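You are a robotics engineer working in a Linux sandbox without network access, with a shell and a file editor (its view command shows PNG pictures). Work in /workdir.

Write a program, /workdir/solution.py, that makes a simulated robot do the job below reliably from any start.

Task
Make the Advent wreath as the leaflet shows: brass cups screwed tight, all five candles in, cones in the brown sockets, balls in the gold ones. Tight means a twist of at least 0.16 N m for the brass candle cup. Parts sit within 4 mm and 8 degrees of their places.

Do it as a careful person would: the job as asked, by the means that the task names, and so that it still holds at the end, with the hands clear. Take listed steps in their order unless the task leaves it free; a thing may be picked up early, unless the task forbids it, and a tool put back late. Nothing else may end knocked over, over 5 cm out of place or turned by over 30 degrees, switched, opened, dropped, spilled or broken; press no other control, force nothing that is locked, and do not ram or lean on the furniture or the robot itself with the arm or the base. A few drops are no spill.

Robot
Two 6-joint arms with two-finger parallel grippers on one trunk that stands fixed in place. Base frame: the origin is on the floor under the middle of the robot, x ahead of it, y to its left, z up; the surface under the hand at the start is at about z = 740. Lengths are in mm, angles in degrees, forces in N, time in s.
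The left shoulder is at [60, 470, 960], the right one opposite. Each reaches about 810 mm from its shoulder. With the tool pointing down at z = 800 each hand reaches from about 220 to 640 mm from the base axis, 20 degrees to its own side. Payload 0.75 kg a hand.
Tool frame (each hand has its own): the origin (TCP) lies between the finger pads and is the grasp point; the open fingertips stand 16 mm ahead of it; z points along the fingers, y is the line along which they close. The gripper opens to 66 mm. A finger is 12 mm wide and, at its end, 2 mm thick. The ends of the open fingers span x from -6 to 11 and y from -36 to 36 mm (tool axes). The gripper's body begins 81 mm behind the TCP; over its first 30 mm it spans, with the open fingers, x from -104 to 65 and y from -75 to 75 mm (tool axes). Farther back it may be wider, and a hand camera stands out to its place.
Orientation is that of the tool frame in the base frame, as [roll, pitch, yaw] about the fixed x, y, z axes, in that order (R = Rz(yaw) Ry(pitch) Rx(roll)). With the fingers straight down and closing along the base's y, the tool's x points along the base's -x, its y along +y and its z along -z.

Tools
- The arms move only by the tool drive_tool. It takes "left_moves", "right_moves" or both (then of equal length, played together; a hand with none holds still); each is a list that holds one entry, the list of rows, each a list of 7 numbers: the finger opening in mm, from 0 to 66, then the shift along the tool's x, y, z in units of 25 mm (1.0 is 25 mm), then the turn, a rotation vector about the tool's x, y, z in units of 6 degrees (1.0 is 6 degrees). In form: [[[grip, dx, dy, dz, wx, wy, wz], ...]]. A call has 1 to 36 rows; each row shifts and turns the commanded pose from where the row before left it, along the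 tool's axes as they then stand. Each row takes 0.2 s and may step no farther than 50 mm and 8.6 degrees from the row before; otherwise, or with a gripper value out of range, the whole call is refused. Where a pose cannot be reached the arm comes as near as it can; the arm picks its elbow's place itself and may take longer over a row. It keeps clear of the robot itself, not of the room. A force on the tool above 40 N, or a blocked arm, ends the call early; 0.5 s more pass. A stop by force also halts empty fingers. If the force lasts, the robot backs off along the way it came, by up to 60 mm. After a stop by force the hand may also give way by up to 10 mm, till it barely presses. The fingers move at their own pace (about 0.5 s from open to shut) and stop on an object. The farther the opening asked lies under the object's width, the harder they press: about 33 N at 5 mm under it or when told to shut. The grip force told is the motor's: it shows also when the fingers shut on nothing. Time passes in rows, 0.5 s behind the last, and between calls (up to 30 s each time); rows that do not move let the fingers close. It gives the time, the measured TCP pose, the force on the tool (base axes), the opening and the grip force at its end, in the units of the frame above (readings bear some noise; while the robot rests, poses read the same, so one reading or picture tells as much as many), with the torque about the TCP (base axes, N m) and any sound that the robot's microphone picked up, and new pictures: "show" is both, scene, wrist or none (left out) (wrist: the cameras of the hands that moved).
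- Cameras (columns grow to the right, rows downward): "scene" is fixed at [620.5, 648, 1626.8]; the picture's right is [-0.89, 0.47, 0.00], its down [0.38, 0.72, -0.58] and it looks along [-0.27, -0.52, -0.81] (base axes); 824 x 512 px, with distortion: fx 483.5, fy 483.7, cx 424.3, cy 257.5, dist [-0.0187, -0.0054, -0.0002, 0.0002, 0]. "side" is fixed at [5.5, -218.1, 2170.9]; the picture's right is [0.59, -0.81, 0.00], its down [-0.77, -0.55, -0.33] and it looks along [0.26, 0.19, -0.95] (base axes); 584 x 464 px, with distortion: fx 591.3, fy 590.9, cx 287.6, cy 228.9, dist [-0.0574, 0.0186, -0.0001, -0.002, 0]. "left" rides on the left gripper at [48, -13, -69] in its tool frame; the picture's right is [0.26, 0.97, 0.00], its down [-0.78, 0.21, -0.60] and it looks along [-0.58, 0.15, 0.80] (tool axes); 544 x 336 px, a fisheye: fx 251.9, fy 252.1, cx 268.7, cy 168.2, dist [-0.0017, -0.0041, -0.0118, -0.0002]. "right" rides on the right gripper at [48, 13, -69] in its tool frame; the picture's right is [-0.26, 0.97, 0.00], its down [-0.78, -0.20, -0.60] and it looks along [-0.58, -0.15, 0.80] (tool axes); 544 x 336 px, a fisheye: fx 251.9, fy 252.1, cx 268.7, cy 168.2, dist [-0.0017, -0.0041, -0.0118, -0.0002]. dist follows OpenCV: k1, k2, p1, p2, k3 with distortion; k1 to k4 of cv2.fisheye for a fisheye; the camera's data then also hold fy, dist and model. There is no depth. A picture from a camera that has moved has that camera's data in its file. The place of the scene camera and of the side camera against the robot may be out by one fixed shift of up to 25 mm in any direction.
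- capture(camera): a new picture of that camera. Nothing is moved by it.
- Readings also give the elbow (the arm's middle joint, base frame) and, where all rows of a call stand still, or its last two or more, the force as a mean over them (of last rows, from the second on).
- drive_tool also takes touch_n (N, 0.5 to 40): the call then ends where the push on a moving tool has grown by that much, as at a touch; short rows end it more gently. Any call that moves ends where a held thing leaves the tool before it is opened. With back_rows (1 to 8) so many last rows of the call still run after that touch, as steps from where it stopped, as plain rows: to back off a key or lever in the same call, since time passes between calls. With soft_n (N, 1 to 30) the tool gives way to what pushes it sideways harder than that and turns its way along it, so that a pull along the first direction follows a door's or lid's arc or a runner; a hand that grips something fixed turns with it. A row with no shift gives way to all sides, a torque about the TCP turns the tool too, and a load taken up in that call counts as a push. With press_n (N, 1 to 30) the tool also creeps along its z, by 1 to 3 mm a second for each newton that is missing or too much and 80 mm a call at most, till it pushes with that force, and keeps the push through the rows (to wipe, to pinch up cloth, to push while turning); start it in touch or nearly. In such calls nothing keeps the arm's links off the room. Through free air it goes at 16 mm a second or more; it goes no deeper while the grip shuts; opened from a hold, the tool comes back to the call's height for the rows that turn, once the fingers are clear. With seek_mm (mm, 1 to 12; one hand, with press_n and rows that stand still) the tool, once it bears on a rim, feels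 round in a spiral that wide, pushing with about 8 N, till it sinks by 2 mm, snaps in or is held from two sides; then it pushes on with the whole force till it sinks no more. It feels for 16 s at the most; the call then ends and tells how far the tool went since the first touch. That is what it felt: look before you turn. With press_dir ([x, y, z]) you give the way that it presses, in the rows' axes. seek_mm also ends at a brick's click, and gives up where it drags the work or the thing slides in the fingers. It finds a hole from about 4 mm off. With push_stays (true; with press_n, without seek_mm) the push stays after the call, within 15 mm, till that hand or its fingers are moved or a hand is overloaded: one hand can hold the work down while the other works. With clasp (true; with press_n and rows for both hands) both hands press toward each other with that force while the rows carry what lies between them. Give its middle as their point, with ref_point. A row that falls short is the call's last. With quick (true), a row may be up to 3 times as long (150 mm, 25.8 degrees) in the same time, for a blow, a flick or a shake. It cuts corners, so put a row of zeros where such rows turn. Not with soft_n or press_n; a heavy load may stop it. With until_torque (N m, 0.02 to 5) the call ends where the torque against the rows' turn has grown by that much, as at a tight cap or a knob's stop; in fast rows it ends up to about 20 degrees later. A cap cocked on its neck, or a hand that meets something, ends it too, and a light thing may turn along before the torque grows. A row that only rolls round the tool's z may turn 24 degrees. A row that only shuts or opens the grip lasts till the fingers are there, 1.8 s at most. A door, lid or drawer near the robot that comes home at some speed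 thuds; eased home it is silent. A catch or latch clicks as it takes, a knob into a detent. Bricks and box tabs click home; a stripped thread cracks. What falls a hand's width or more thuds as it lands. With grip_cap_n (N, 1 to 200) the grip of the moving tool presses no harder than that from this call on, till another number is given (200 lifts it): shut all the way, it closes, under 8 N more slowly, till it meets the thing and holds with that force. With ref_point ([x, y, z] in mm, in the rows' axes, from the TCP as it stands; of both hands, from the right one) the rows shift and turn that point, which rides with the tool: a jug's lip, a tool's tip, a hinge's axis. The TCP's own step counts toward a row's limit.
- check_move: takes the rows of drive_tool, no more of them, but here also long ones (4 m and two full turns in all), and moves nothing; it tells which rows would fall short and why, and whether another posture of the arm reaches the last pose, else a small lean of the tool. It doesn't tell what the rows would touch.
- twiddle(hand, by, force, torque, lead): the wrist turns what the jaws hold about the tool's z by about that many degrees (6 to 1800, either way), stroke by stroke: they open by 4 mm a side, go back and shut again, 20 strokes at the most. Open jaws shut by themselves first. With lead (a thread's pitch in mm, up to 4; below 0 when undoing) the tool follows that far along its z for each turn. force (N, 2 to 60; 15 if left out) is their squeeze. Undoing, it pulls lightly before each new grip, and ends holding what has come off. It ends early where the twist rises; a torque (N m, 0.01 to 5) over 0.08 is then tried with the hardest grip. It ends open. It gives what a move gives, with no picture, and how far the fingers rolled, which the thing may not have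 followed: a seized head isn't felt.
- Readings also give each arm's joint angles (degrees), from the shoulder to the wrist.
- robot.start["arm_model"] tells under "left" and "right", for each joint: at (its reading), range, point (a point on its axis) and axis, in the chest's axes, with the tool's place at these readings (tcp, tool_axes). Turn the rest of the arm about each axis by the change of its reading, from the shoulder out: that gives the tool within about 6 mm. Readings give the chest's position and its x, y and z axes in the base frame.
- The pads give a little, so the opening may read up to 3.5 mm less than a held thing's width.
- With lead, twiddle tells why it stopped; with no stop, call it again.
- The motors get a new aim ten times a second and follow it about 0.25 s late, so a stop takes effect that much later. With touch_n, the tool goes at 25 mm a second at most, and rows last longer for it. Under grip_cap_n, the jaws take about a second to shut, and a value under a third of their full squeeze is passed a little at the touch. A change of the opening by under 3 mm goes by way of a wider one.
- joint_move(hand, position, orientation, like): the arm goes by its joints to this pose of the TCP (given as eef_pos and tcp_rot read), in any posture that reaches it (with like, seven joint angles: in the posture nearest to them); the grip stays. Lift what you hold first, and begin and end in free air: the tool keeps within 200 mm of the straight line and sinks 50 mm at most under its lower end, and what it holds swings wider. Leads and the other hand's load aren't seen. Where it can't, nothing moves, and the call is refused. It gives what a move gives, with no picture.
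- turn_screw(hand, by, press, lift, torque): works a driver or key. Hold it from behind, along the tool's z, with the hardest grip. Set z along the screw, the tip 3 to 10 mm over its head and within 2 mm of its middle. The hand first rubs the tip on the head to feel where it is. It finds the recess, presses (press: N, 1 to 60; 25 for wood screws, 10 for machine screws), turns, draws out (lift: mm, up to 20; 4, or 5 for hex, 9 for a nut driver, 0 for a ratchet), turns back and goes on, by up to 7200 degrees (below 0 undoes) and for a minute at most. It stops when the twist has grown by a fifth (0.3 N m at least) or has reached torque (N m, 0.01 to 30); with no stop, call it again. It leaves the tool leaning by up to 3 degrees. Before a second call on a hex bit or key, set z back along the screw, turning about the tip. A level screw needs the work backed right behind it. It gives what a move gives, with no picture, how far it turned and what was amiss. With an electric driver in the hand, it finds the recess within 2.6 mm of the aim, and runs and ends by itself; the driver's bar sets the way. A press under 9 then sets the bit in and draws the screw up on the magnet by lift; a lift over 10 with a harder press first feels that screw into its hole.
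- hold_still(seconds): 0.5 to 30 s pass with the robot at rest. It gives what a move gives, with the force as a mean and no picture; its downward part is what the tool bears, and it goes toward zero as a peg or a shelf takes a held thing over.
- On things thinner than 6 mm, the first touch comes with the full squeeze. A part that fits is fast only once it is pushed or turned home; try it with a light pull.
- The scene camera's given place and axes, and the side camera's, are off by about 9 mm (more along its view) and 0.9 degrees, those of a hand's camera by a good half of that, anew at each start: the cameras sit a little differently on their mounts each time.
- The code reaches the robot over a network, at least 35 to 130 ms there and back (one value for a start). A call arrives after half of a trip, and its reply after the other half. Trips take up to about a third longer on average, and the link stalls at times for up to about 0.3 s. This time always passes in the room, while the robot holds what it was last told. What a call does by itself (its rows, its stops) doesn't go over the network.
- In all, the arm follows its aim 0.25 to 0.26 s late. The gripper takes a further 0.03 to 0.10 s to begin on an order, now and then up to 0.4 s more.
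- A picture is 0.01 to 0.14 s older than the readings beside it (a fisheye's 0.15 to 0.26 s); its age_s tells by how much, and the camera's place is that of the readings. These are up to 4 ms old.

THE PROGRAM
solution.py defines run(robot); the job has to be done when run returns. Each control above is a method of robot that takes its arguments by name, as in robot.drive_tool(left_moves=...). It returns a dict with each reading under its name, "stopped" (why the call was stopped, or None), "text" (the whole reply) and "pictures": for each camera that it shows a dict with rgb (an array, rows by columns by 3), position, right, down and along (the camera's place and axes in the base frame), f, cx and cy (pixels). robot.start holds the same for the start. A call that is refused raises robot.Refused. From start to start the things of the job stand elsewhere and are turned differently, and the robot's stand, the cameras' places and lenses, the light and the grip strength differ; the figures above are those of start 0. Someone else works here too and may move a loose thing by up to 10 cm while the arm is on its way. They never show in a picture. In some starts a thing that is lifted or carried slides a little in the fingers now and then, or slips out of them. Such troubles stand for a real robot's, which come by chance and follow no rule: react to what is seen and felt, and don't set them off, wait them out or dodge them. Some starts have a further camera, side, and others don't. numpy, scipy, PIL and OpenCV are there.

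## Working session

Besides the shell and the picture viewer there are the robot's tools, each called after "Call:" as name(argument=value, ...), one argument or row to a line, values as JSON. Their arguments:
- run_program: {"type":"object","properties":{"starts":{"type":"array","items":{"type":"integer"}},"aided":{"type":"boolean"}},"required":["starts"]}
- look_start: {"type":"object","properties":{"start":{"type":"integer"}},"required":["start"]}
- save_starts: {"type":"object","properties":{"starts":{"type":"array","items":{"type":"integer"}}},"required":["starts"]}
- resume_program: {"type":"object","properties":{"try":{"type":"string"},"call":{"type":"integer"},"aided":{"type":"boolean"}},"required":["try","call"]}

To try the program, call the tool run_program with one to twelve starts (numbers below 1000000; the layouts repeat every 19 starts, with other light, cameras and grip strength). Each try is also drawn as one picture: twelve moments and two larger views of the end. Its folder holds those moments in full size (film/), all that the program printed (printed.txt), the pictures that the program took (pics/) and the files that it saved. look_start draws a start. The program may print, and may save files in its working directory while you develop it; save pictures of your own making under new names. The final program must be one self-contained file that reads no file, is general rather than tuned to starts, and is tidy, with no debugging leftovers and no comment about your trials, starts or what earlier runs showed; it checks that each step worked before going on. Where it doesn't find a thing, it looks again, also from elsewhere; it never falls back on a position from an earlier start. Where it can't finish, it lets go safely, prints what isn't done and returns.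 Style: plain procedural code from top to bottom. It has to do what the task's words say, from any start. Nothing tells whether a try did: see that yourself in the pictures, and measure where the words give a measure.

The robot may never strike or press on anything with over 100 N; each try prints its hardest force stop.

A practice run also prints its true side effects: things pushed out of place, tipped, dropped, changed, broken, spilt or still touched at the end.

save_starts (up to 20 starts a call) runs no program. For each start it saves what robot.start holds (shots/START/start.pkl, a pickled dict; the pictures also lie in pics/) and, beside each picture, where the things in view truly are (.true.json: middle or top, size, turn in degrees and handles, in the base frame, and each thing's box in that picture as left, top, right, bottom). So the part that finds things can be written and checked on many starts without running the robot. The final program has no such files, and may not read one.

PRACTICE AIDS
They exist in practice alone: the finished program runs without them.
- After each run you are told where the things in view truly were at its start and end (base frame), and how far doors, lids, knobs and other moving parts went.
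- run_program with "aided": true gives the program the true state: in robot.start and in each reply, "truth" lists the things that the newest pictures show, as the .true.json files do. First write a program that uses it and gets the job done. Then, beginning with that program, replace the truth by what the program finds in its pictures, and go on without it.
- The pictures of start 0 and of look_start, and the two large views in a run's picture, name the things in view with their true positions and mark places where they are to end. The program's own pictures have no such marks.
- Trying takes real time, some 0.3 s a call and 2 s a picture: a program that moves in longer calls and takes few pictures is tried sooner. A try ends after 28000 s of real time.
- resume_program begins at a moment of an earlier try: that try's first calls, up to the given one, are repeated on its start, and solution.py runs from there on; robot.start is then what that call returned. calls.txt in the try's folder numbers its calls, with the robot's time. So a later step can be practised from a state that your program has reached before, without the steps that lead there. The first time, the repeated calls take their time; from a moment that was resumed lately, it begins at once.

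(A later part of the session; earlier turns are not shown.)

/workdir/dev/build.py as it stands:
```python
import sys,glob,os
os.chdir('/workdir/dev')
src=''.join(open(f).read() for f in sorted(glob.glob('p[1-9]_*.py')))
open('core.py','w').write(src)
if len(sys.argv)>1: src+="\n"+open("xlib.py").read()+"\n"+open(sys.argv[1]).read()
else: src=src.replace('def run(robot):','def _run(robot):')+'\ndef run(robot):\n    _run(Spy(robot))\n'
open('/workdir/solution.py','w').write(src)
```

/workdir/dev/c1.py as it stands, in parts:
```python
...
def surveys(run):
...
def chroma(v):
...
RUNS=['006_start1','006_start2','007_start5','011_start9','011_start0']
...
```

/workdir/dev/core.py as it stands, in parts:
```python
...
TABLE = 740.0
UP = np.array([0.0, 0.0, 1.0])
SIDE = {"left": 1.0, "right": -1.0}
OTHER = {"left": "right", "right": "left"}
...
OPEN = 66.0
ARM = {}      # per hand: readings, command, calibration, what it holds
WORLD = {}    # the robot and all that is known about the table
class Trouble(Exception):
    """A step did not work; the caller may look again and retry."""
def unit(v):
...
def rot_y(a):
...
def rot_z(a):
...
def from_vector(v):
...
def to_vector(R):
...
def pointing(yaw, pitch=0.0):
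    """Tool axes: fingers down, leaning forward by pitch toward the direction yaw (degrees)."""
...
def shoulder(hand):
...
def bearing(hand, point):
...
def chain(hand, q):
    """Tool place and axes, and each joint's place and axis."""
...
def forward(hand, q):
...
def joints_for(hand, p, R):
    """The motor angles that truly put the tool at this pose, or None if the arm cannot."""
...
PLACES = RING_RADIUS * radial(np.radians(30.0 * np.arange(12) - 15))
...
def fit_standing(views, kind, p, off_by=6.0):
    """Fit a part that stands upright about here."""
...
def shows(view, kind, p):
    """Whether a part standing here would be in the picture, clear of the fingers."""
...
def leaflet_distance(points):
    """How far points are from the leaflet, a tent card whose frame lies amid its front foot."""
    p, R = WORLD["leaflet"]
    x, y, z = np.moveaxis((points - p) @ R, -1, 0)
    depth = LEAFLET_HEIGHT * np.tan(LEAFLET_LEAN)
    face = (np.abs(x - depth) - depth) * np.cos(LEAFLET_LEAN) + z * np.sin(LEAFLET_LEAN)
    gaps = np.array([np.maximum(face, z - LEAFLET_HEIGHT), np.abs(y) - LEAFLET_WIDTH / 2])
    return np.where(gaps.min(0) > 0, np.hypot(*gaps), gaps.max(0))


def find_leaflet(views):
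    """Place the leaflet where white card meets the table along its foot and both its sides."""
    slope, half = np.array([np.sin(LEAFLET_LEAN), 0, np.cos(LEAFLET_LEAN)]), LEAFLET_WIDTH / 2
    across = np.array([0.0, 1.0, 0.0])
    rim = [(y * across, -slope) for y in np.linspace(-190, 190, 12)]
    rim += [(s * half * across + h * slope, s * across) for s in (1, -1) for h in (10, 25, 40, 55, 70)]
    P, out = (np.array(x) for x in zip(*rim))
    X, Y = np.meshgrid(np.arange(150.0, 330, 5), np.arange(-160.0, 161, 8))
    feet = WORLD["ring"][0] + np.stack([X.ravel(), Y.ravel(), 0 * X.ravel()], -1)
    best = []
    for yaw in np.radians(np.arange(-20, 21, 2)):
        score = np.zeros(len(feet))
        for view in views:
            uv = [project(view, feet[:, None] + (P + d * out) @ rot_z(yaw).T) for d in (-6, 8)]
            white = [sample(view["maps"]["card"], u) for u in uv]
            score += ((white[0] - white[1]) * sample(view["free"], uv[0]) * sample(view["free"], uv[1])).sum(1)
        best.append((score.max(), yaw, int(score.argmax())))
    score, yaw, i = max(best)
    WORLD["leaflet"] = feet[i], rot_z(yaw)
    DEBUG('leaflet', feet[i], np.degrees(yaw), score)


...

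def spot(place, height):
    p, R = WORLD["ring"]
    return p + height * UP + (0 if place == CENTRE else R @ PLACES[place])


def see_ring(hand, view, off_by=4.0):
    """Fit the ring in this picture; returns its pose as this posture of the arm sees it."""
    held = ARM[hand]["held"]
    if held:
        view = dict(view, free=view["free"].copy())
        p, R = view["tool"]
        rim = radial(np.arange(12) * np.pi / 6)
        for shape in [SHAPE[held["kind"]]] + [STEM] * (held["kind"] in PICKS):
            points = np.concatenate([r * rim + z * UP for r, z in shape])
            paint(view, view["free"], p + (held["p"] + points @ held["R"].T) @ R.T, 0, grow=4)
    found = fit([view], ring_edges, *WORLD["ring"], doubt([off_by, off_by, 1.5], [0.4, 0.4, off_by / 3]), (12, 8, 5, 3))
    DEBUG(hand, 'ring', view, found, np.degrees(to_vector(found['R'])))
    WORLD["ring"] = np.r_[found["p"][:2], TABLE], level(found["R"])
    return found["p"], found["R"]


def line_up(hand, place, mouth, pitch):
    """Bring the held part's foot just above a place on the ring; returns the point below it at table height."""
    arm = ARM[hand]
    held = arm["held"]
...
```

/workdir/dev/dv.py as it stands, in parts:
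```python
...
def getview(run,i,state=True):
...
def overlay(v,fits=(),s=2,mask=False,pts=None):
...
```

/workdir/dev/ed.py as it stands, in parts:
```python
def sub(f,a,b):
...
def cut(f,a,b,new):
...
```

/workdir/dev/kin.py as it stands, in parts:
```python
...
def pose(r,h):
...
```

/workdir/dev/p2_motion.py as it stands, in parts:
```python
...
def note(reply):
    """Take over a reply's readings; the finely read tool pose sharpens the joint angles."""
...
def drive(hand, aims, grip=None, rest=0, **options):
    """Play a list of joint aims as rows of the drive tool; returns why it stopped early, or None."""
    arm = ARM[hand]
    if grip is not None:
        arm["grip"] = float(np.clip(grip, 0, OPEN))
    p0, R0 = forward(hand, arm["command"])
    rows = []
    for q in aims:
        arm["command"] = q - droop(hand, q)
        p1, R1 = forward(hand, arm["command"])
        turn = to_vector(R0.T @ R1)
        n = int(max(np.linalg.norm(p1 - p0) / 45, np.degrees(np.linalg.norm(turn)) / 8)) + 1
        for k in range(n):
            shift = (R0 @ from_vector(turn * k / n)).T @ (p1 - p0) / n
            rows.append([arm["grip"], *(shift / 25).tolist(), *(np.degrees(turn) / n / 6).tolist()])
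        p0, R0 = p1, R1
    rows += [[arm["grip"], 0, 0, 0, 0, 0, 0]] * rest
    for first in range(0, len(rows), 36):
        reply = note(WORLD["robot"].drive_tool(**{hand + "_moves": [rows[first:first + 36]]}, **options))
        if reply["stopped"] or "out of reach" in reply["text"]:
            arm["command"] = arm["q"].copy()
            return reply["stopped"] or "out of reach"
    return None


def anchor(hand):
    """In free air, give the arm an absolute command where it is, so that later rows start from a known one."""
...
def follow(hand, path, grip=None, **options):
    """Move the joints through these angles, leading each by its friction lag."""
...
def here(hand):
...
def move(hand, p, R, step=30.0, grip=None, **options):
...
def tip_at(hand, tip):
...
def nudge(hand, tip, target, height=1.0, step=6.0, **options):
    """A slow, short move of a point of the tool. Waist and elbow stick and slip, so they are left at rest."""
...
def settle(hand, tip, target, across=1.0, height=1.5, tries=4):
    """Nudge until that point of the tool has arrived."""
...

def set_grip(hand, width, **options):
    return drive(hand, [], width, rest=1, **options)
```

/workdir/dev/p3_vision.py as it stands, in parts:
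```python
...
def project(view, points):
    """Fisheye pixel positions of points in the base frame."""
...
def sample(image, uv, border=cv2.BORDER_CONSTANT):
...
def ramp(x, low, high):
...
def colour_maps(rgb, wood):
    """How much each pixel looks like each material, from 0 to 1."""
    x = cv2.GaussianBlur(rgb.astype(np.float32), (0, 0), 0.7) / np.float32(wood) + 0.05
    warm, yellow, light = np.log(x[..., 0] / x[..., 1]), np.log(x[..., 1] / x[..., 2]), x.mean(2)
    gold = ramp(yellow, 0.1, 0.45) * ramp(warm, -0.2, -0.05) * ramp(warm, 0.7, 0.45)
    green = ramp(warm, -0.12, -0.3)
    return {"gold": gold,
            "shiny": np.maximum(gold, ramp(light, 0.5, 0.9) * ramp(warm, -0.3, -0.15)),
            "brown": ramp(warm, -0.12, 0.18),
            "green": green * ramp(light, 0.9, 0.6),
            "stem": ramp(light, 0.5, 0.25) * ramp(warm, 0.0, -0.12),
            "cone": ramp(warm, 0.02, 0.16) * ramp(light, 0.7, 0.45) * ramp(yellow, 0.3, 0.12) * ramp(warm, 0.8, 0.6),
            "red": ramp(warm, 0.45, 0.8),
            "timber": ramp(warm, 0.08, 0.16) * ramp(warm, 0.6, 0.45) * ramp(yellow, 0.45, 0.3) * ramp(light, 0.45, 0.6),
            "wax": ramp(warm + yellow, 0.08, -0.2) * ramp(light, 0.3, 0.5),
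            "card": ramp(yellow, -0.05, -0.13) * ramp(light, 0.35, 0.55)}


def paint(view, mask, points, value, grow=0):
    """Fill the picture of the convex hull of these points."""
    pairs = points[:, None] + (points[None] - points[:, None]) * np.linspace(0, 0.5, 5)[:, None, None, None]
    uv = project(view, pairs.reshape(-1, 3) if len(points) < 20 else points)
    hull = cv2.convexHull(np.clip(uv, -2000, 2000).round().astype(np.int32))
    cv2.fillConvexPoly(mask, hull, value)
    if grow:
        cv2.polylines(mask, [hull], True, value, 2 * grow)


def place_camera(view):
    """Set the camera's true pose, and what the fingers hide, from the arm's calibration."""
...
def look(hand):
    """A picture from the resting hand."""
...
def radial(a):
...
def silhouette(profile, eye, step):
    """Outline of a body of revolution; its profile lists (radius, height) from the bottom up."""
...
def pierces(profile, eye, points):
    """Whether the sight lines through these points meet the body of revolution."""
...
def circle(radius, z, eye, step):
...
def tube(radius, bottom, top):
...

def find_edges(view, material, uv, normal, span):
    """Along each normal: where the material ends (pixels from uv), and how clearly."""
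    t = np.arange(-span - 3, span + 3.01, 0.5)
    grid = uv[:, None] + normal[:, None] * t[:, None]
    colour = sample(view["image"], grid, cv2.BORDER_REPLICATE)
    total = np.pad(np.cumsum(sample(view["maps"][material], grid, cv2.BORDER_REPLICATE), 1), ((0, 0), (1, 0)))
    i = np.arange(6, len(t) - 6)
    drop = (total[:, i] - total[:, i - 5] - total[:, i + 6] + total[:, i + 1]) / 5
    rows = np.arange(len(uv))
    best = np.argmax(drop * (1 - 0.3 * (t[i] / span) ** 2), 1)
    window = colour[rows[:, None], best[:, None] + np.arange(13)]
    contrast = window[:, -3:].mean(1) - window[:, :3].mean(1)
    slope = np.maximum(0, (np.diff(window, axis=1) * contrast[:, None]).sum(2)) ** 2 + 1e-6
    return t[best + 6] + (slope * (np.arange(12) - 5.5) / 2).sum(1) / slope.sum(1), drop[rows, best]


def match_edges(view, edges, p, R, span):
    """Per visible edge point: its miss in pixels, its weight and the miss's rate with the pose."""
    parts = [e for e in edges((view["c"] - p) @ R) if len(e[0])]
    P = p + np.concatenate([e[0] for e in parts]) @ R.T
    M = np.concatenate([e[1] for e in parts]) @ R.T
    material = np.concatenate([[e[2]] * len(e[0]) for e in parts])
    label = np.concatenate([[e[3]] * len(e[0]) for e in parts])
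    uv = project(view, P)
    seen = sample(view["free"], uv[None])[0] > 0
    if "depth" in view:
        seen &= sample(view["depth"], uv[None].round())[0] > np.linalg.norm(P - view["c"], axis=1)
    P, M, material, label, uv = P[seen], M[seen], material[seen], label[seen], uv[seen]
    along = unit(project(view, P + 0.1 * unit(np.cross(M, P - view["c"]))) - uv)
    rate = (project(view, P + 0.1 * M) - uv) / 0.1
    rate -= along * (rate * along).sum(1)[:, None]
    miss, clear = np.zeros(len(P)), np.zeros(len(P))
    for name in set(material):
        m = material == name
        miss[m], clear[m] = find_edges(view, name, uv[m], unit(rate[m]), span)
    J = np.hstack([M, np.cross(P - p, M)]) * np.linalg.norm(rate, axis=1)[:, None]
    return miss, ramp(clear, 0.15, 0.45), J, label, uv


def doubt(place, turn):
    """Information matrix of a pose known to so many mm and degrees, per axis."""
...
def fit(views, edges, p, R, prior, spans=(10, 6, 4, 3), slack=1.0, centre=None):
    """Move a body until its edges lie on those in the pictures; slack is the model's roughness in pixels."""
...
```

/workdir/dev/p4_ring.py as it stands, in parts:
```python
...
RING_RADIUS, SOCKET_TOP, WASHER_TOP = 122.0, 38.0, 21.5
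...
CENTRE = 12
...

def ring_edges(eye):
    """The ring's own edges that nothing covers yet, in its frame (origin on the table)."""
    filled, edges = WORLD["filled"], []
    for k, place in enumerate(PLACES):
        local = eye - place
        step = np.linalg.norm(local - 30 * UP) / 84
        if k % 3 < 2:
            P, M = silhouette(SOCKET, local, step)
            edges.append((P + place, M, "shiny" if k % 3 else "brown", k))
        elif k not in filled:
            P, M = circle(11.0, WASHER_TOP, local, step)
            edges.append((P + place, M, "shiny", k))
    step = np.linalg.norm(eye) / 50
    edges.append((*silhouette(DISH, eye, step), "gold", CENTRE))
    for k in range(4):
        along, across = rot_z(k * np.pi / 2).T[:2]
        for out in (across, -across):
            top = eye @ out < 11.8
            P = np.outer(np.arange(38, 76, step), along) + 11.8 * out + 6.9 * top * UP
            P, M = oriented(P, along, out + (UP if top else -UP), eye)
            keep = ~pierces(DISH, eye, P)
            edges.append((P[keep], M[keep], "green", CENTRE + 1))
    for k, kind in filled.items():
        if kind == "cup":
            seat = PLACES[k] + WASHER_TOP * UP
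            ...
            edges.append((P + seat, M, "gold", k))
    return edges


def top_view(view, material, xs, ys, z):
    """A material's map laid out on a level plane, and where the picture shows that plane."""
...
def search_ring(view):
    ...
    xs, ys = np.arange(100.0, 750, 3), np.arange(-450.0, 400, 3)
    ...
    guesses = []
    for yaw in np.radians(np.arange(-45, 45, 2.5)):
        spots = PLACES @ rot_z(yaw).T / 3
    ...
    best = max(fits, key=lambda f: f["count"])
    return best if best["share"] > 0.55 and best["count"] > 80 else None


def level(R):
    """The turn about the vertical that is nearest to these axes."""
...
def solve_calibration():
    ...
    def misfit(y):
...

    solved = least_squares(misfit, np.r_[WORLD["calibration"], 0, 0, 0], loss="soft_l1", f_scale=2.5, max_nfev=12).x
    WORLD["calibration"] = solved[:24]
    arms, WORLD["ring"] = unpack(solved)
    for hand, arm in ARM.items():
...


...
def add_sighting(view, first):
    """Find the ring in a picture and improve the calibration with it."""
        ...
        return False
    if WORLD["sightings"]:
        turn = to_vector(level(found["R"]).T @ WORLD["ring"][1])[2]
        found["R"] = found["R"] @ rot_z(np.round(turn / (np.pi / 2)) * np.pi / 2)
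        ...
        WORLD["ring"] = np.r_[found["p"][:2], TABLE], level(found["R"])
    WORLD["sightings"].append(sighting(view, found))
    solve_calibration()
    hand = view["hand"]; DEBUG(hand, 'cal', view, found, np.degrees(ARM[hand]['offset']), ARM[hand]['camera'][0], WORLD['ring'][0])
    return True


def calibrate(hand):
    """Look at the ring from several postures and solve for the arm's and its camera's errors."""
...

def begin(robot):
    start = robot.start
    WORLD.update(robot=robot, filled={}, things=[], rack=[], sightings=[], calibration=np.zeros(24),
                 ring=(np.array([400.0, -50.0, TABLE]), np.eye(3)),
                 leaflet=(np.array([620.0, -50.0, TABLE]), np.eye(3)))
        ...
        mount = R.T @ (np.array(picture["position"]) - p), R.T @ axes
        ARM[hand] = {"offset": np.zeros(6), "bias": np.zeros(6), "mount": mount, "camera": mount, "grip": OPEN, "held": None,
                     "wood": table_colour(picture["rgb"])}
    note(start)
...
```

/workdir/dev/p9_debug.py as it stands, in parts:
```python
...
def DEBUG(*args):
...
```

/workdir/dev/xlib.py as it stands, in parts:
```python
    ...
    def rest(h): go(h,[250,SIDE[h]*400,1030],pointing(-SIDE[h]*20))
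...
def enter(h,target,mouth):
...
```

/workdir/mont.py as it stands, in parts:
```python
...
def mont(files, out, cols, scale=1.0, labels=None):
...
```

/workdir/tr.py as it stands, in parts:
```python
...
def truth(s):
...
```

View /workdir/v/m1.png

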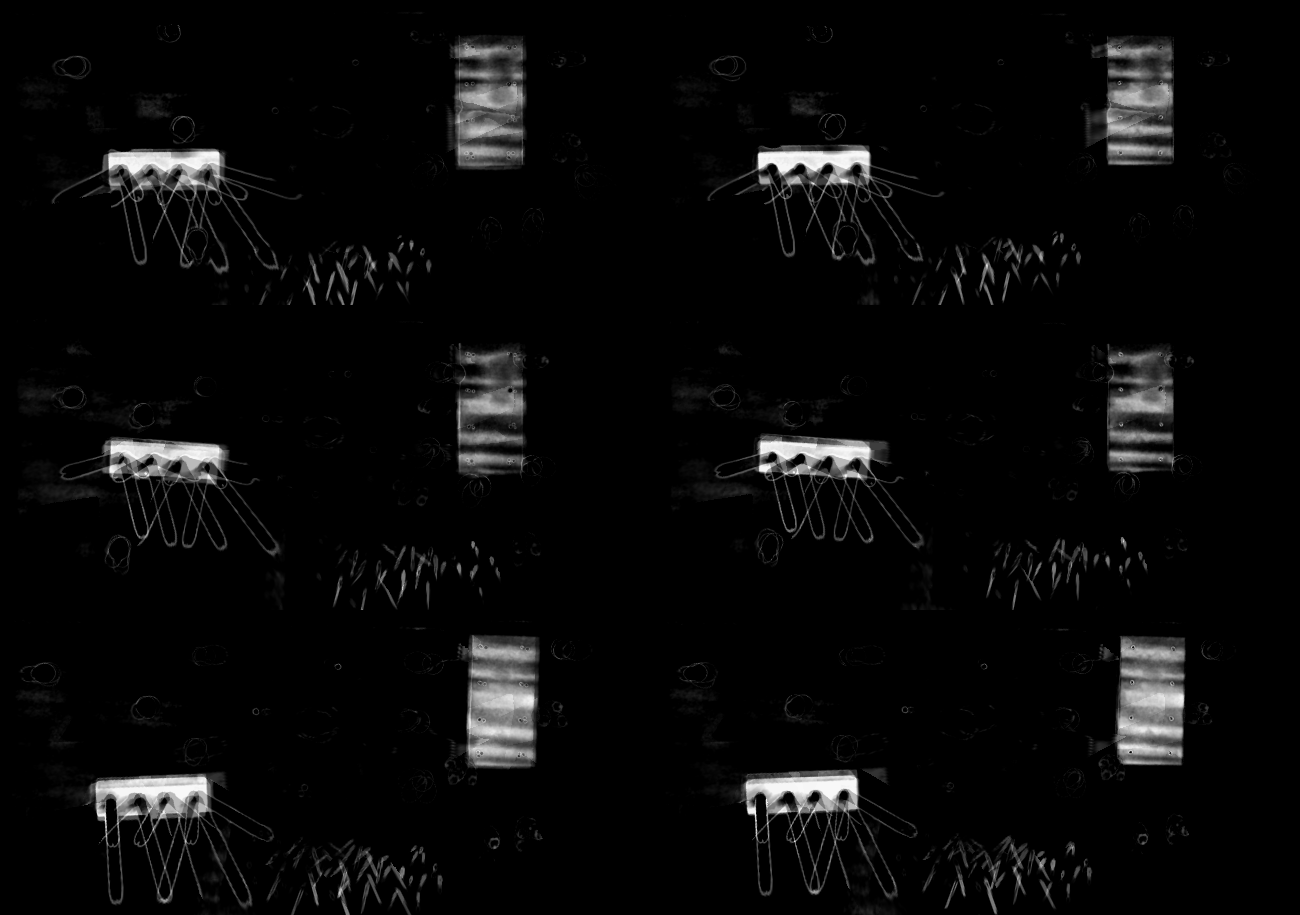

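```bash
cd /workdir/dev; python3 - <<'E'
import sys; sys.path.insert(0,'/workdir')
from tr import truth
from core import *
sz={}
for s in range(19):
    T=truth(s); r=[t for t in T if 'ring' in t['name']][0]
    for t in T: sz.setdefault(t['name'],set()).add(tuple(t['size']))
    c=np.array(r['centre'][:2]+[740.]); yaw=(r['yaw']+45)%90-45
    P=c+PLACES@rot_z(np.radians(yaw)).T
    d={h:np.linalg.norm((P-shoulder(h))[:,:2],axis=1) for h in SIDE}
    far=lambda n,h:int(max(np.linalg.norm(np.array(t['centre'][:2])-shoulder(h)[:2]) for t in T if n in t['name']))
    print(s,c[:2],int(yaw),'studs R',d['right'][2::3].round(),'L',d['left'][2::3].round(),'worst',np.minimum(d['right'],d['left'])[2::3].max().round(),'sockL',np.sort(np.r_[d['left'][0::3],d['left'][1::3]])[-3:].round(),'ctr',[int(np.linalg.norm((c-shoulder(h))[:2])) for h in SIDE],far('pick','left'))
print({k:list(v)[:3] for k,v in sz.items()})
E
```

```text
0 [392.  12.] 1 studs R [706. 617. 465. 578.] L [557. 446. 599. 686.] worst 578.0 sockL [651. 664. 682.] ctr [565, 585] 546
1 [373. -17.] 0 studs R [671. 585. 431. 542.] L [566. 460. 616. 699.] worst 566.0 sockL [667. 674. 696.] ctr [578, 550] 548
2 [426. -64.] -1 studs R [668. 568. 425. 552.] L [639. 527. 678. 768.] worst 639.0 sockL [731. 745. 763.] ctr [647, 546] 601
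3 [426. -67.] -1 studs R [666. 566. 423. 550.] L [641. 530. 681. 770.] worst 641.0 sockL [734. 748. 765.] ctr [649, 544] 663
4 [409. -50.] 2 studs R [668. 566. 424. 553.] L [610. 508. 665. 746.] worst 610.0 sockL [715. 720. 744.] ctr [626, 546] 612
5 [409. -99.] -3 studs R [631. 533. 388. 514.] L [656. 548. 700. 788.] worst 631.0 sockL [752. 764. 784.] ctr [667, 509] 628
6 [352.  -9.] 1 studs R [666. 583. 427. 535.] L [543. 444. 603. 680.] worst 543.0 sockL [653. 653. 679.] ctr [560, 545] 539
7 [431.  -3.] -3 studs R [717. 628. 477. 589.] L [605. 479. 621. 723.] worst 605.0 sockL [677. 706. 713.] ctr [601, 596] 587
8 [377. -67.] 0 studs R [634. 541. 392. 513.] L [605. 506. 665. 742.] worst 605.0 sockL [714. 716. 742.] ctr [623, 512] 662
9 [398. -10.] -1 studs R [691. 603. 451. 563.] L [581. 467. 618. 708.] worst 581.0 sockL [670. 686. 702.] ctr [587, 570] 544
10 [355.  -9.] 0 studs R [667. 586. 429. 535.] L [547. 445. 603. 682.] worst 547.0 sockL [652. 657. 680.] ctr [562, 547] 550
11 [ 364. -113.] 2 studs R [591. 490. 347. 479.] L [627. 544. 708. 774.] worst 591.0 sockL [743. 754. 778.] ctr [657, 468] 575
12 [435. -65.] 2 studs R [674. 566. 430. 565.] L [639. 535. 689. 773.] worst 639.0 sockL [741. 749. 770.] ctr [653, 551] 628
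13 [386. -63.] -2 studs R [642. 552. 401. 518.] L [612. 506. 660. 745.] worst 612.0 sockL [712. 721. 742.] ctr [624, 521] 586
14 [415. -55.] 0 studs R [668. 569. 425. 550.] L [622. 514. 668. 754.] worst 622.0 sockL [720. 730. 750.] ctr [633, 546] 547
15 [375. -46.] -3 studs R [648. 565. 409. 518.] L [594. 485. 638. 725.] worst 594.0 sockL [690. 702. 721.] ctr [604, 528] 603
16 [427. -62.] -2 studs R [670. 573. 427. 552.] L [640. 526. 675. 767.] worst 640.0 sockL [728. 746. 761.] ctr [646, 548] 621
17 [439. -51.] -1 studs R [687. 586. 443. 570.] L [639. 524. 672. 765.] worst 639.0 sockL [726. 744. 759.] ctr [644, 564] 625
18 [417. -66.] -2 studs R [661. 564. 418. 541.] L [636. 524. 675. 765.] worst 636.0 sockL [727. 742. 759.] ctr [644, 539] 634
{'brass candle cup': [(40.0, 40.0, 36.0)], 'fir wreath ring': [(316.0, 316.0, 38.0)], 'gold ball pick': [(38.0, 38.0, 67.0)], 'pine cone pick': [(34.0, 34.0, 70.0)], 'red candle': [(21.0, 21.0, 150.0)], 'white pillar candle': [(50.0, 50.0, 100.0)]}
```

```bash
cd /workdir/dev; cat > c3.py <<'E'
from dv import *
ims=[]
for run,i in (('011_start0',28),('011_start0',31),('011_start9',31)):
    v=getview(run,i); im=overlay(v,v['fits'],4); ims.append(im[0:800,700:1460])
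for i in (38,39):
    v=getview('011_start0',i); f=fit_standing([v],'pillar',np.array([379.,-416,740]),5); print(f['p'],f['share'])
    ims.append(overlay(v,[f],3)[0:800,400:1160])
v=getview('005',25); f=fit_standing([v],'cone',np.array([349.5,248.5,740]),3); print(f['p'],f['share']); u=project(v,f['p']+40*UP)*4
im=overlay(v,[f],4); ims.append(cv2.getRectSubPix(im,(760,800),(float(u[0]),float(u[1]))))
mont(ims,'/workdir/v/m1.png',3,0.7,['']*6)
E
python3 c3.py
```

```text
[ 379.48 -415.44  739.99] 0.17592592592592593
[ 378.6  -415.88  740.  ] 0.03347280334728033
[350.9  248.21 740.22] 0.29015544041450775
```

View /workdir/v/m1.png

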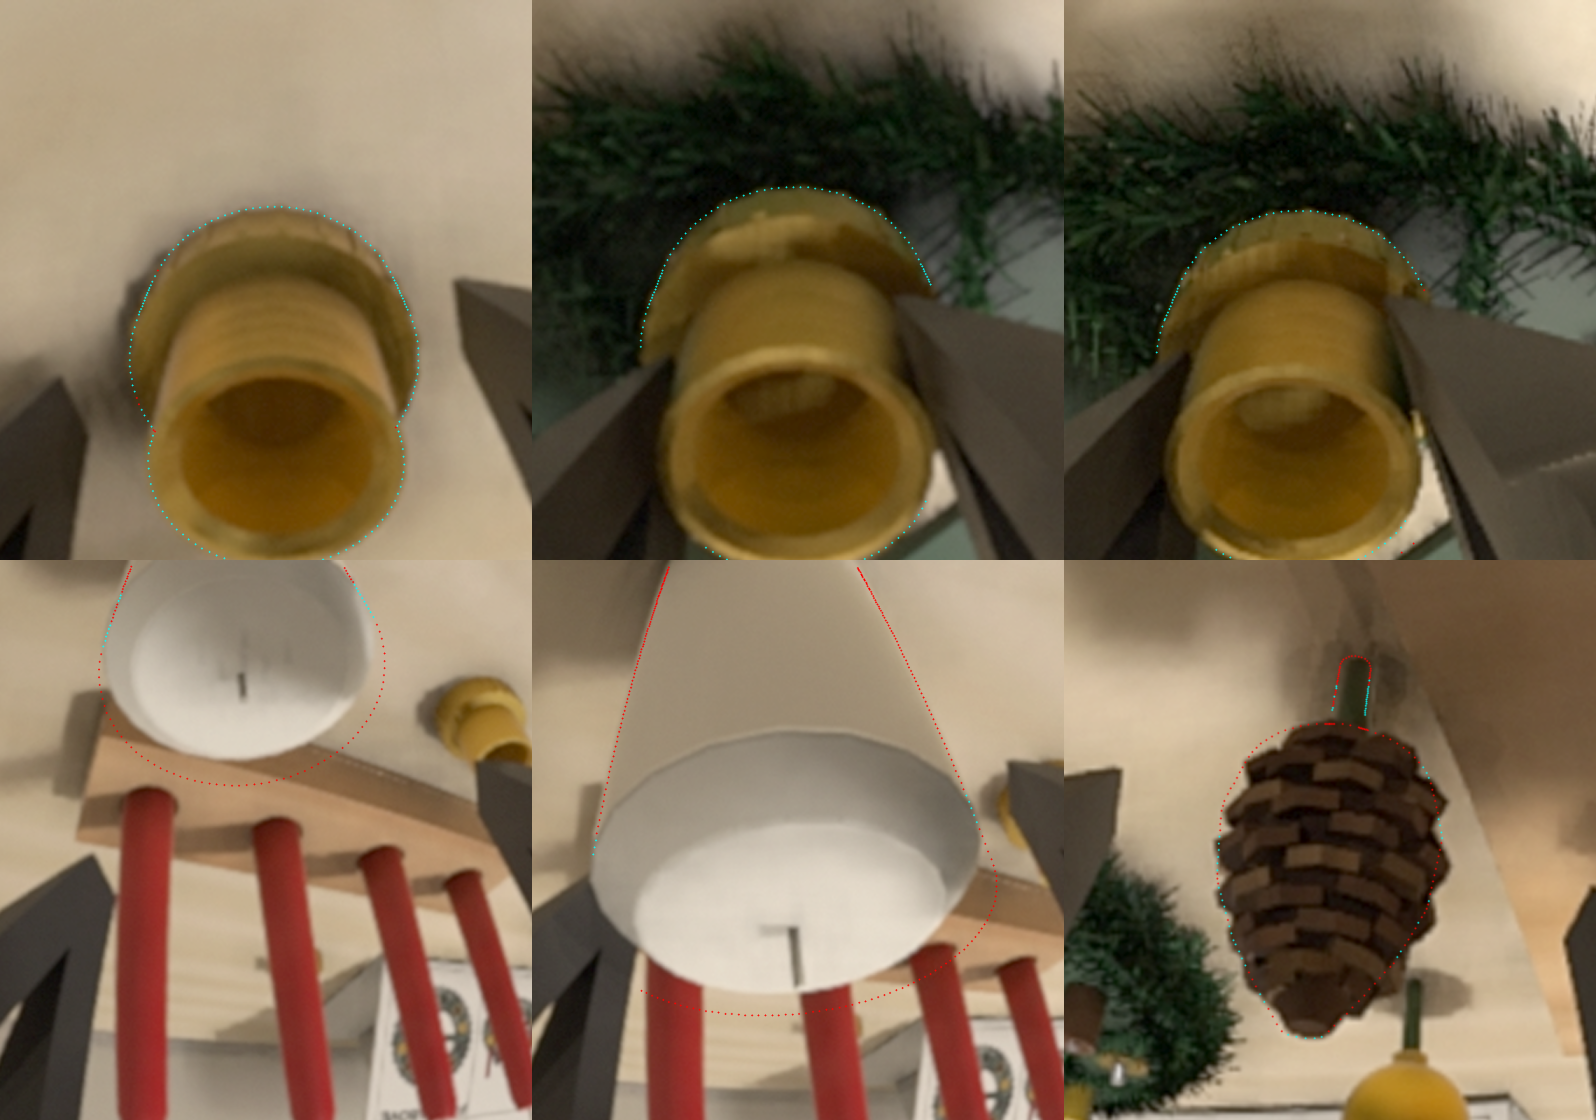

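```bash
cd /workdir/dev; cat > c4.py <<'E'
from c1 import *
ims=[]
for run in RUNS:
    s=int(run.split('start')[1]); T=truth(s); row=[]
    vs=[getview(run,i) for i in surveys(run)]
    for t in [t for t in T if 'cone' in t['name']][:2]+[t for t in T if 'ball' in t['name'] and t['tilt']>5 and s==5]:
        P=np.array(t['centre']); v=min([v for v in vs if shows(v,'cone',np.r_[P[:2],740])] or vs,key=lambda v:np.linalg.norm(v['c']-P))
        u=project(v,P).round().astype(int); w,y,l=chroma(v)
        def crop(a): return cv2.resize(cv2.getRectSubPix(np.float32(a),(75,75),(float(u[0]),float(u[1]))),None,fx=2,fy=2)
        g=lambda a:np.repeat(np.clip(crop(a),0,255)[...,None],3,2)
        row+=[np.dstack([crop(v['image'][:,:,k]) for k in (2,1,0)]),g(128+w*300),g(128+y*300),g(l*200),g(255*v['maps']['cone' if 'cone' in t['name'] else 'stem'])]
        c=lambda a:a[u[1]-4:u[1]+5,u[0]-4:u[0]+5]
        print(run,t['name'][:5],[np.percentile(c(a),[10,50,90]).round(2) for a in (w,y,l)])
    ims.append(np.hstack(row[-10:]))
cv2.imwrite('/workdir/v/m1.png',np.vstack(ims).astype(np.uint8))
E
python3 c4.py
```

```text
006_start1 pine  [array([0.21, 0.25, 0.27]), array([0.16, 0.19, 0.27]), array([0.19, 0.23, 0.27])]
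006_start1 pine  [array([0.17, 0.21, 0.25]), array([0.15, 0.2 , 0.28]), array([0.22, 0.29, 0.39])]
006_start2 pine  [array([0.01, 0.17, 0.23]), array([0.03, 0.15, 0.25]), array([0.25, 0.34, 0.74])]
006_start2 pine  [array([0.04, 0.13, 0.17]), array([0.04, 0.08, 0.2 ]), array([0.28, 0.4 , 0.51])]
007_start5 pine  [array([0.13, 0.16, 0.22]), array([0.08, 0.1 , 0.14]), array([0.17, 0.26, 0.35])]
007_start5 pine  [array([0.11, 0.13, 0.17]), array([0.04, 0.06, 0.09]), array([0.37, 0.45, 0.57])]
007_start5 gold  [array([0.08, 0.19, 0.23]), array([0.34, 0.87, 1.48]), array([0.37, 0.43, 0.47])]
011_start9 pine  [array([0.16, 0.2 , 0.22]), array([0.11, 0.15, 0.21]), array([0.22, 0.28, 0.33])]
011_start9 pine  [array([0.17, 0.19, 0.2 ]), array([0.09, 0.13, 0.17]), array([0.26, 0.3 , 0.34])]
011_start0 pine  [array([0.16, 0.19, 0.2 ]), array([0.09, 0.13, 0.16]), array([0.32, 0.35, 0.44])]
011_start0 pine  [array([0.16, 0.2 , 0.22]), array([0.08, 0.11, 0.17]), array([0.34, 0.37, 0.42])]
```

View /workdir/v/m1.png

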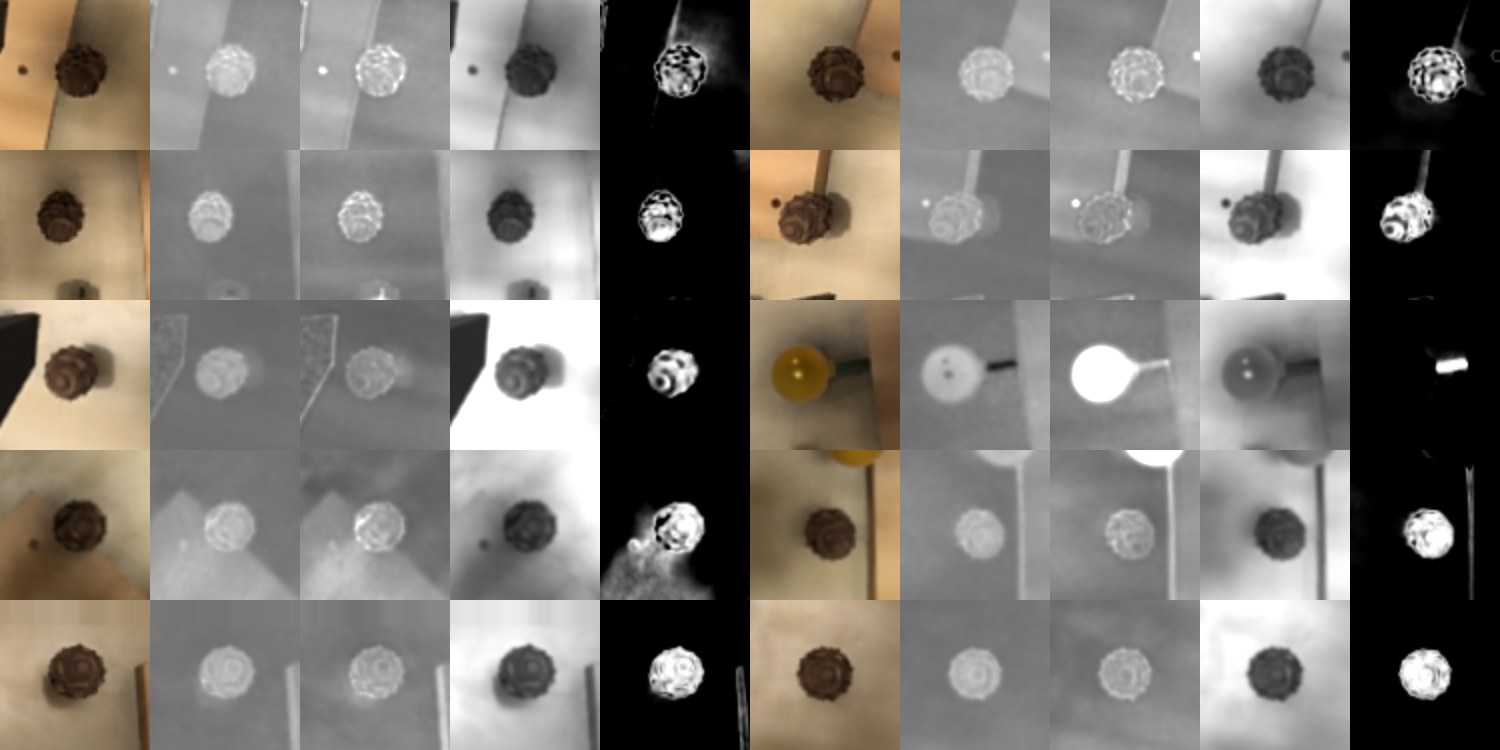

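```bash
cd /workdir/dev; cp -r /workdir/dev /tmp/dev_backup1 2>/dev/null; rm -f ringfits*.pkl; python3 - <<'E'
from ed import *
cut('p3_vision.py','            "cone": ramp','            "red"','''            "cone": ramp(warm - 0.3 * (light - 0.35), 0.03, 0.14) * ramp(yellow, 0.55, 0.35) * ramp(warm, 0.7, 0.5),
''')
sub('p3_vision.py','ramp(warm, 0.08, 0.16) * ramp(warm, 0.6','ramp(warm, 0.06, 0.13) * ramp(warm, 0.6')
cut('p3_vision.py','def find_edges','    rows = np.arange(len(uv))','''def find_edges(view, material, uv, normal, span):
    """Along each normal: where the material ends (pixels from uv), and how clearly; "any" takes any contrast."""
    t = np.arange(-span - 3, span + 3.01, 0.5)
    grid = uv[:, None] + normal[:, None] * t[:, None]
    colour = sample(view["image"], grid, cv2.BORDER_REPLICATE)
    values = np.log(colour + 12) if material == "any" else \\
        sample(view["maps"][material], grid, cv2.BORDER_REPLICATE)[..., None]
    total = np.pad(np.cumsum(values, 1), ((0, 0), (1, 0), (0, 0)))
    i = np.arange(6, len(t) - 6)
    drop = (total[:, i] - total[:, i - 5] - total[:, i + 6] + total[:, i + 1]) / 5
    drop = np.linalg.norm(drop, axis=2) / (np.linalg.norm(drop, axis=2) + 0.15) if material == "any" else drop[..., 0]
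''')
sub('p3_vision.py','''    if "depth" in view:
        seen &= sample(view["depth"], uv[None].round())[0] > np.linalg.norm(P - view["c"], axis=1)
''','''    if "depth" in view:
        seen &= sample(view["depth"], uv[None].round())[0] > np.linalg.norm(P - view["c"], axis=1)
''')
sub('p3_vision.py','cv2.fillConvexPoly(mask, hull, value)','cv2.fillConvexPoly(mask, hull, float(value))')
sub('p3_vision.py','cv2.polylines(mask, [hull], True, value, 2 * grow)','cv2.polylines(mask, [hull], True, float(value), 2 * grow)')

# ring
cut('p4_ring.py','def ring_edges','        local = eye - place','''def spot(place, height):
    """The point at this height above the table over a place of the ring."""
    p, R = WORLD["ring"]
    return np.r_[p[:2], TABLE + height] + (0 if place == CENTRE else R @ PLACES[place])


def mounted(kind):
    """The parts of this kind on the ring, by place."""
    return {t["place"]: t for t in WORLD["things"] if t["kind"] == kind and t["place"] is not None}


def set_ring(p, R):
    """Take a new pose of the ring; what is on it goes along."""
    WORLD["ring"] = np.r_[p[:2], TABLE], level(R)
    for thing in WORLD["things"]:
        if thing["place"] is not None:
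            thing["p"] = spot(thing["place"], SEAT[thing["kind"]])


def ring_edges(eye):
    """The edges of the ring and its cups, in its frame (origin on the table)."""
    cups, edges = mounted("cup"), []
    for k, place in enumerate(PLACES):
''')
sub('p4_ring.py','''        elif k not in filled:
''','''        elif k in cups:
            P, M = silhouette(SHAPE["cup"], local - SEAT["cup"] * UP, 1.4 * step)
            edges.append((P + place + SEAT["cup"] * UP, M, "gold", k))
        else:
''')
cut('p4_ring.py','    for k, kind in filled.items():','    return edges','')
sub('p4_ring.py','''    for yaw in np.radians(np.arange(-45, 45, 2.5)):''','''    for yaw in to_vector(WORLD["ring"][1])[2] + np.radians(np.arange(-45, 45, 2.5)):''')
sub('p4_ring.py','''best["share"] > 0.55 and best["count"] > 80''','''best["share"] > 0.5 and best["count"] > 60''')
cut('p4_ring.py','    if WORLD["sightings"]:\n        turn','    WORLD["sightings"].append','''    if not WORLD["sightings"]:
        set_ring(found["p"], found["R"])
''')
sub('p4_ring.py','''    solved = least_squares(misfit, np.r_[WORLD["calibration"], 0, 0, 0], loss="soft_l1", f_scale=2.5, max_nfev=12).x
    WORLD["calibration"] = solved[:24]
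''','''    solved = least_squares(misfit, np.r_[WORLD["calibration"], 0, 0, 0], loss="soft_l1", f_scale=2.5, max_nfev=12).x
    WORLD["calibration"], WORLD["misfit"] = solved[:24], np.sqrt(np.mean(misfit(solved) ** 2))
''')
sub('p4_ring.py',"ARM[hand]['camera'][0], WORLD['ring'][0])","ARM[hand]['camera'][0], WORLD['ring'][0], WORLD['misfit'])")
cut('p4_ring.py','def calibrate(hand)','def begin','''def sight_ring(hand):
    """Look at the ring from several postures; returns how often it was seen."""
    seen = 0
    # distance short of the ring's centre, height above the table, turn from the arm's bearing, pitch
    for back, height, turn, pitch in ((120, 230, 0, -8), (110, 190, 0, 0), (80, 170, -65, 0), (90, 145, -30, 20),
                                      (110, 140, 0, 35), (90, 145, 30, 20), (80, 170, 65, 0), (110, 140, 0, 0),
                                      (170, 250, -45 * SIDE[OTHER[hand]], -10)):
        centre = WORLD["ring"][0]
        yaw = bearing(hand, centre)
        R = pointing(yaw + turn, pitch)
        p = centre - back * radial(np.radians(yaw)) + height * UP
        while joints_for(hand, p + 15 * radial(np.radians(yaw)), R) is None and np.linalg.norm(p - centre) < 400:
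            p = p - 10 * radial(np.radians(yaw))
        swing(hand, p, R)
        seen += add_sighting(look(hand), first=seen == 0)
    swing(hand, *parking(hand))
    return seen


def calibrate():
    """Solve for both arms' and cameras' errors; begin anew if the sightings do not agree."""
    swing("left", *parking("left"))
    for _ in range(3):
        WORLD.update(sightings=[], calibration=np.zeros(24))
        if min(sight_ring("right"), sight_ring("left")) >= 5 and WORLD["misfit"] < 3:
            return
    raise Trouble("the ring was not seen well enough")


''')
sub('p4_ring.py','''    WORLD.update(robot=robot, filled={}, things=[], rack=[], sightings=[], calibration=np.zeros(24),
''','''    WORLD.update(robot=robot, things=[], boxes={}, surveys=0,
''')
sub('p4_ring.py','''        ARM[hand] = {"offset": np.zeros(6), "bias": np.zeros(6), "mount": mount, "camera": mount, "grip": OPEN, "held": None,
                     "wood"''','''        ARM[hand] = {"offset": np.zeros(6), "bias": np.zeros(6), "mount": mount, "camera": mount,
                     "grip": OPEN, "held": None, "wood"''')

# motion
sub('p2_motion.py','''        if reply["stopped"] or "out of reach" in reply["text"]:
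            arm["command"] = arm["q"].copy()
''','''        if reply["stopped"] or "out of reach" in reply["text"]:
            arm["command"] = arm["q"].copy()
            if arm["held"] and "left the tool" in reply["text"]:
                arm["held"] = None
                raise Trouble("a part slipped out of the %s hand" % hand)
''')
sub('p2_motion.py','''def set_grip(hand, width, **options):
    return drive(hand, [], width, rest=1, **options)
''','''def set_grip(hand, width):
    return drive(hand, [], width, rest=1)


def roll(hand, degrees, per_row, **options):
    """Turn the wrist alone, clockwise as the hand sees it; returns why it stopped early, or None."""
    arm = ARM[hand]
    n = int(abs(degrees) / per_row) + 1
    reply = note(WORLD["robot"].drive_tool(**{hand + "_moves": [[[arm["grip"], 0, 0, 0, 0, 0, degrees / n / 6]] * n]},
                                           **options))
    arm["command"] = arm["q"].copy() if reply["stopped"] else arm["command"] + np.radians([0, 0, 0, 0, 0, degrees])
    return reply["stopped"]


def between(hand, q0, q1):
    """Joint angles evenly from one posture to another, in steps of about one drive row."""
    (p0, _), (p1, _) = forward(hand, q0), forward(hand, q1)
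    n = int(max(np.linalg.norm(p1 - p0) / 36, np.degrees(np.abs(q1 - q0).max()) / 6)) + 1
    return [q0 + (q1 - q0) * k / n for k in range(1, n + 1)]


def swing(hand, p, R):
    """Go straight in joint space to a pose; only for use above everything on the table."""
    goal = joints_for(hand, p, R)
    if goal is None or follow(hand, between(hand, ARM[hand]["q"], goal)):
        raise Trouble("the %s hand did not get to %s" % (hand, np.round(p)))


def parking(hand):
    return np.array([250.0, 400 * SIDE[hand], 1030]), pointing(-20 * SIDE[hand])
''')
E
cat > p5_things.py <<'E'


# ---------------------------------------------------------------- the parts

# A part is a dict: kind, p (the middle of its foot), axis (foot to top), place (on the ring, or None), home.
PICKS = ("cone", "ball")
BELONGS = {"cup": (2, 5, 8, 11), "pillar": (CENTRE,), "cone": (0, 3, 6, 9), "ball": (1, 4, 7, 10),
           "candle": (2, 5, 8, 11)}
COLOUR = {"cup": "gold", "pillar": "wax", "cone": "cone", "ball": "gold", "candle": "red"}
SHAPE = {"cup": [(0, 0), (20, 0), (20, 12), (14, 12), (14, 36), (0, 36)],
         "pillar": [(0, 0), (25, 0), (25, 95), (19.5, 100), (0, 100)],
         "cone": [(0, 24), (9, 25), (14.5, 31), (16, 39), (14.5, 49), (11, 57), (6.5, 64), (3, 69), (0, 69)],
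         "ball": [(19 * np.sin(a), 48 - 19 * np.cos(a)) for a in np.radians(np.arange(0, 181, 15))],
         "candle": [(0, 0), (10.5, 0), (10.5, 20), (7.2, 142), (5, 150), (0, 150)]}
STEM = tube(2.75, 0, 26)
# Each part as a few balls along its axis: height and radius.
BLOBS = {"cup": [(8, 18), (26, 14)], "pillar": [(25, 24), (55, 24), (85, 22)], "cone": [(38, 15), (55, 11)],
         "ball": [(48, 19)], "candle": [(50, 9), (80, 8), (110, 8), (140, 7)]}
MIDDLE = {"cup": 20.0, "pillar": 75.0, "cone": 42.0, "ball": 48.0, "candle": 90.0}
# The angles from upright at which a part can rest.
TILTS = {"cup": (0, 104, 180), "pillar": (0, 90), "cone": (0, 70), "ball": (0, 70), "candle": (0, 91)}
# Heights above the table of a part's foot: where it meets its place, and where it ends.
MOUTH = {"cup": 30.5, "pillar": 22.4, "cone": 38.0, "ball": 38.0, "candle": 58.0}
SEAT = {"cup": 22.0, "pillar": 10.0, "cone": 20.0, "ball": 20.0, "candle": 35.0}
# The wooden holders: length, width and height.
BOXES = {"rack": (224.0, 62.0, 32.0), "block": (256.0, 130.0, 25.0)}
RACK_FLOOR = 6.0
LEAFLET_WIDTH, LEAFLET_LEAN, LEAFLET_HEIGHT = 424.0, np.radians(18), 285.0


def new_part(kind, p, axis=UP, place=None):
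    return {"kind": kind, "p": p, "axis": axis, "place": place, "home": False}


def forget(thing):
    WORLD["things"] = [t for t in WORLD["things"] if t is not thing]


def standing(thing):
    return thing["axis"][2] > 0.95


def axes_along(axis):
    side = unit(np.cross(UP, axis) + [0, 1e-6, 0])
    return np.array([np.cross(side, axis), side, axis]).T


def slices(kind):
    """A part's radius and height at close steps, with its stem or wick."""
    profile = np.array(SHAPE[kind][1:-1][::3 if kind == "ball" else 1], float)
    if kind in PICKS:
        profile = np.vstack([STEM[1], (STEM[1][0], 23), profile, (4, SHAPE[kind][-1][1])])
    elif kind != "cup":
        profile = np.vstack([profile, (2, profile[-1, 1] + 8)])
    steps = [np.linspace(a, b, int((b[1] - a[1]) / 20) + 1, endpoint=False) for a, b in zip(profile, profile[1:])]
    return np.vstack(steps + [profile[-1]])


SLICES = {kind: slices(kind) for kind in SHAPE}


def held_part(hand, tool=None):
    """What the hand holds, as a part in the base frame."""
    held, (p, R) = ARM[hand]["held"], tool or here(hand)
    return new_part(held["kind"], p + R @ held["p"], R @ held["axis"])


def pieces(thing):
    """A part as convex pieces, each a set of points."""
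    rim = radial(np.arange(10) * np.pi / 5)
    hoops = [thing["p"] + (r * rim + z * UP) @ axes_along(thing["axis"]).T for r, z in SLICES[thing["kind"]]]
    return [np.vstack(pair) for pair in zip(hoops, hoops[1:])]


def with_depth(view, ignore=None, hold=True):
    """The picture together with a map of how far one sees before some known part is in the way."""
    things = [t for t in WORLD["things"] if t is not ignore]
    if hold and ARM[view["hand"]]["held"]:
        things.append(held_part(view["hand"], view["tool"]))
    depth = np.full(view["free"].shape, 1e4, np.float32)
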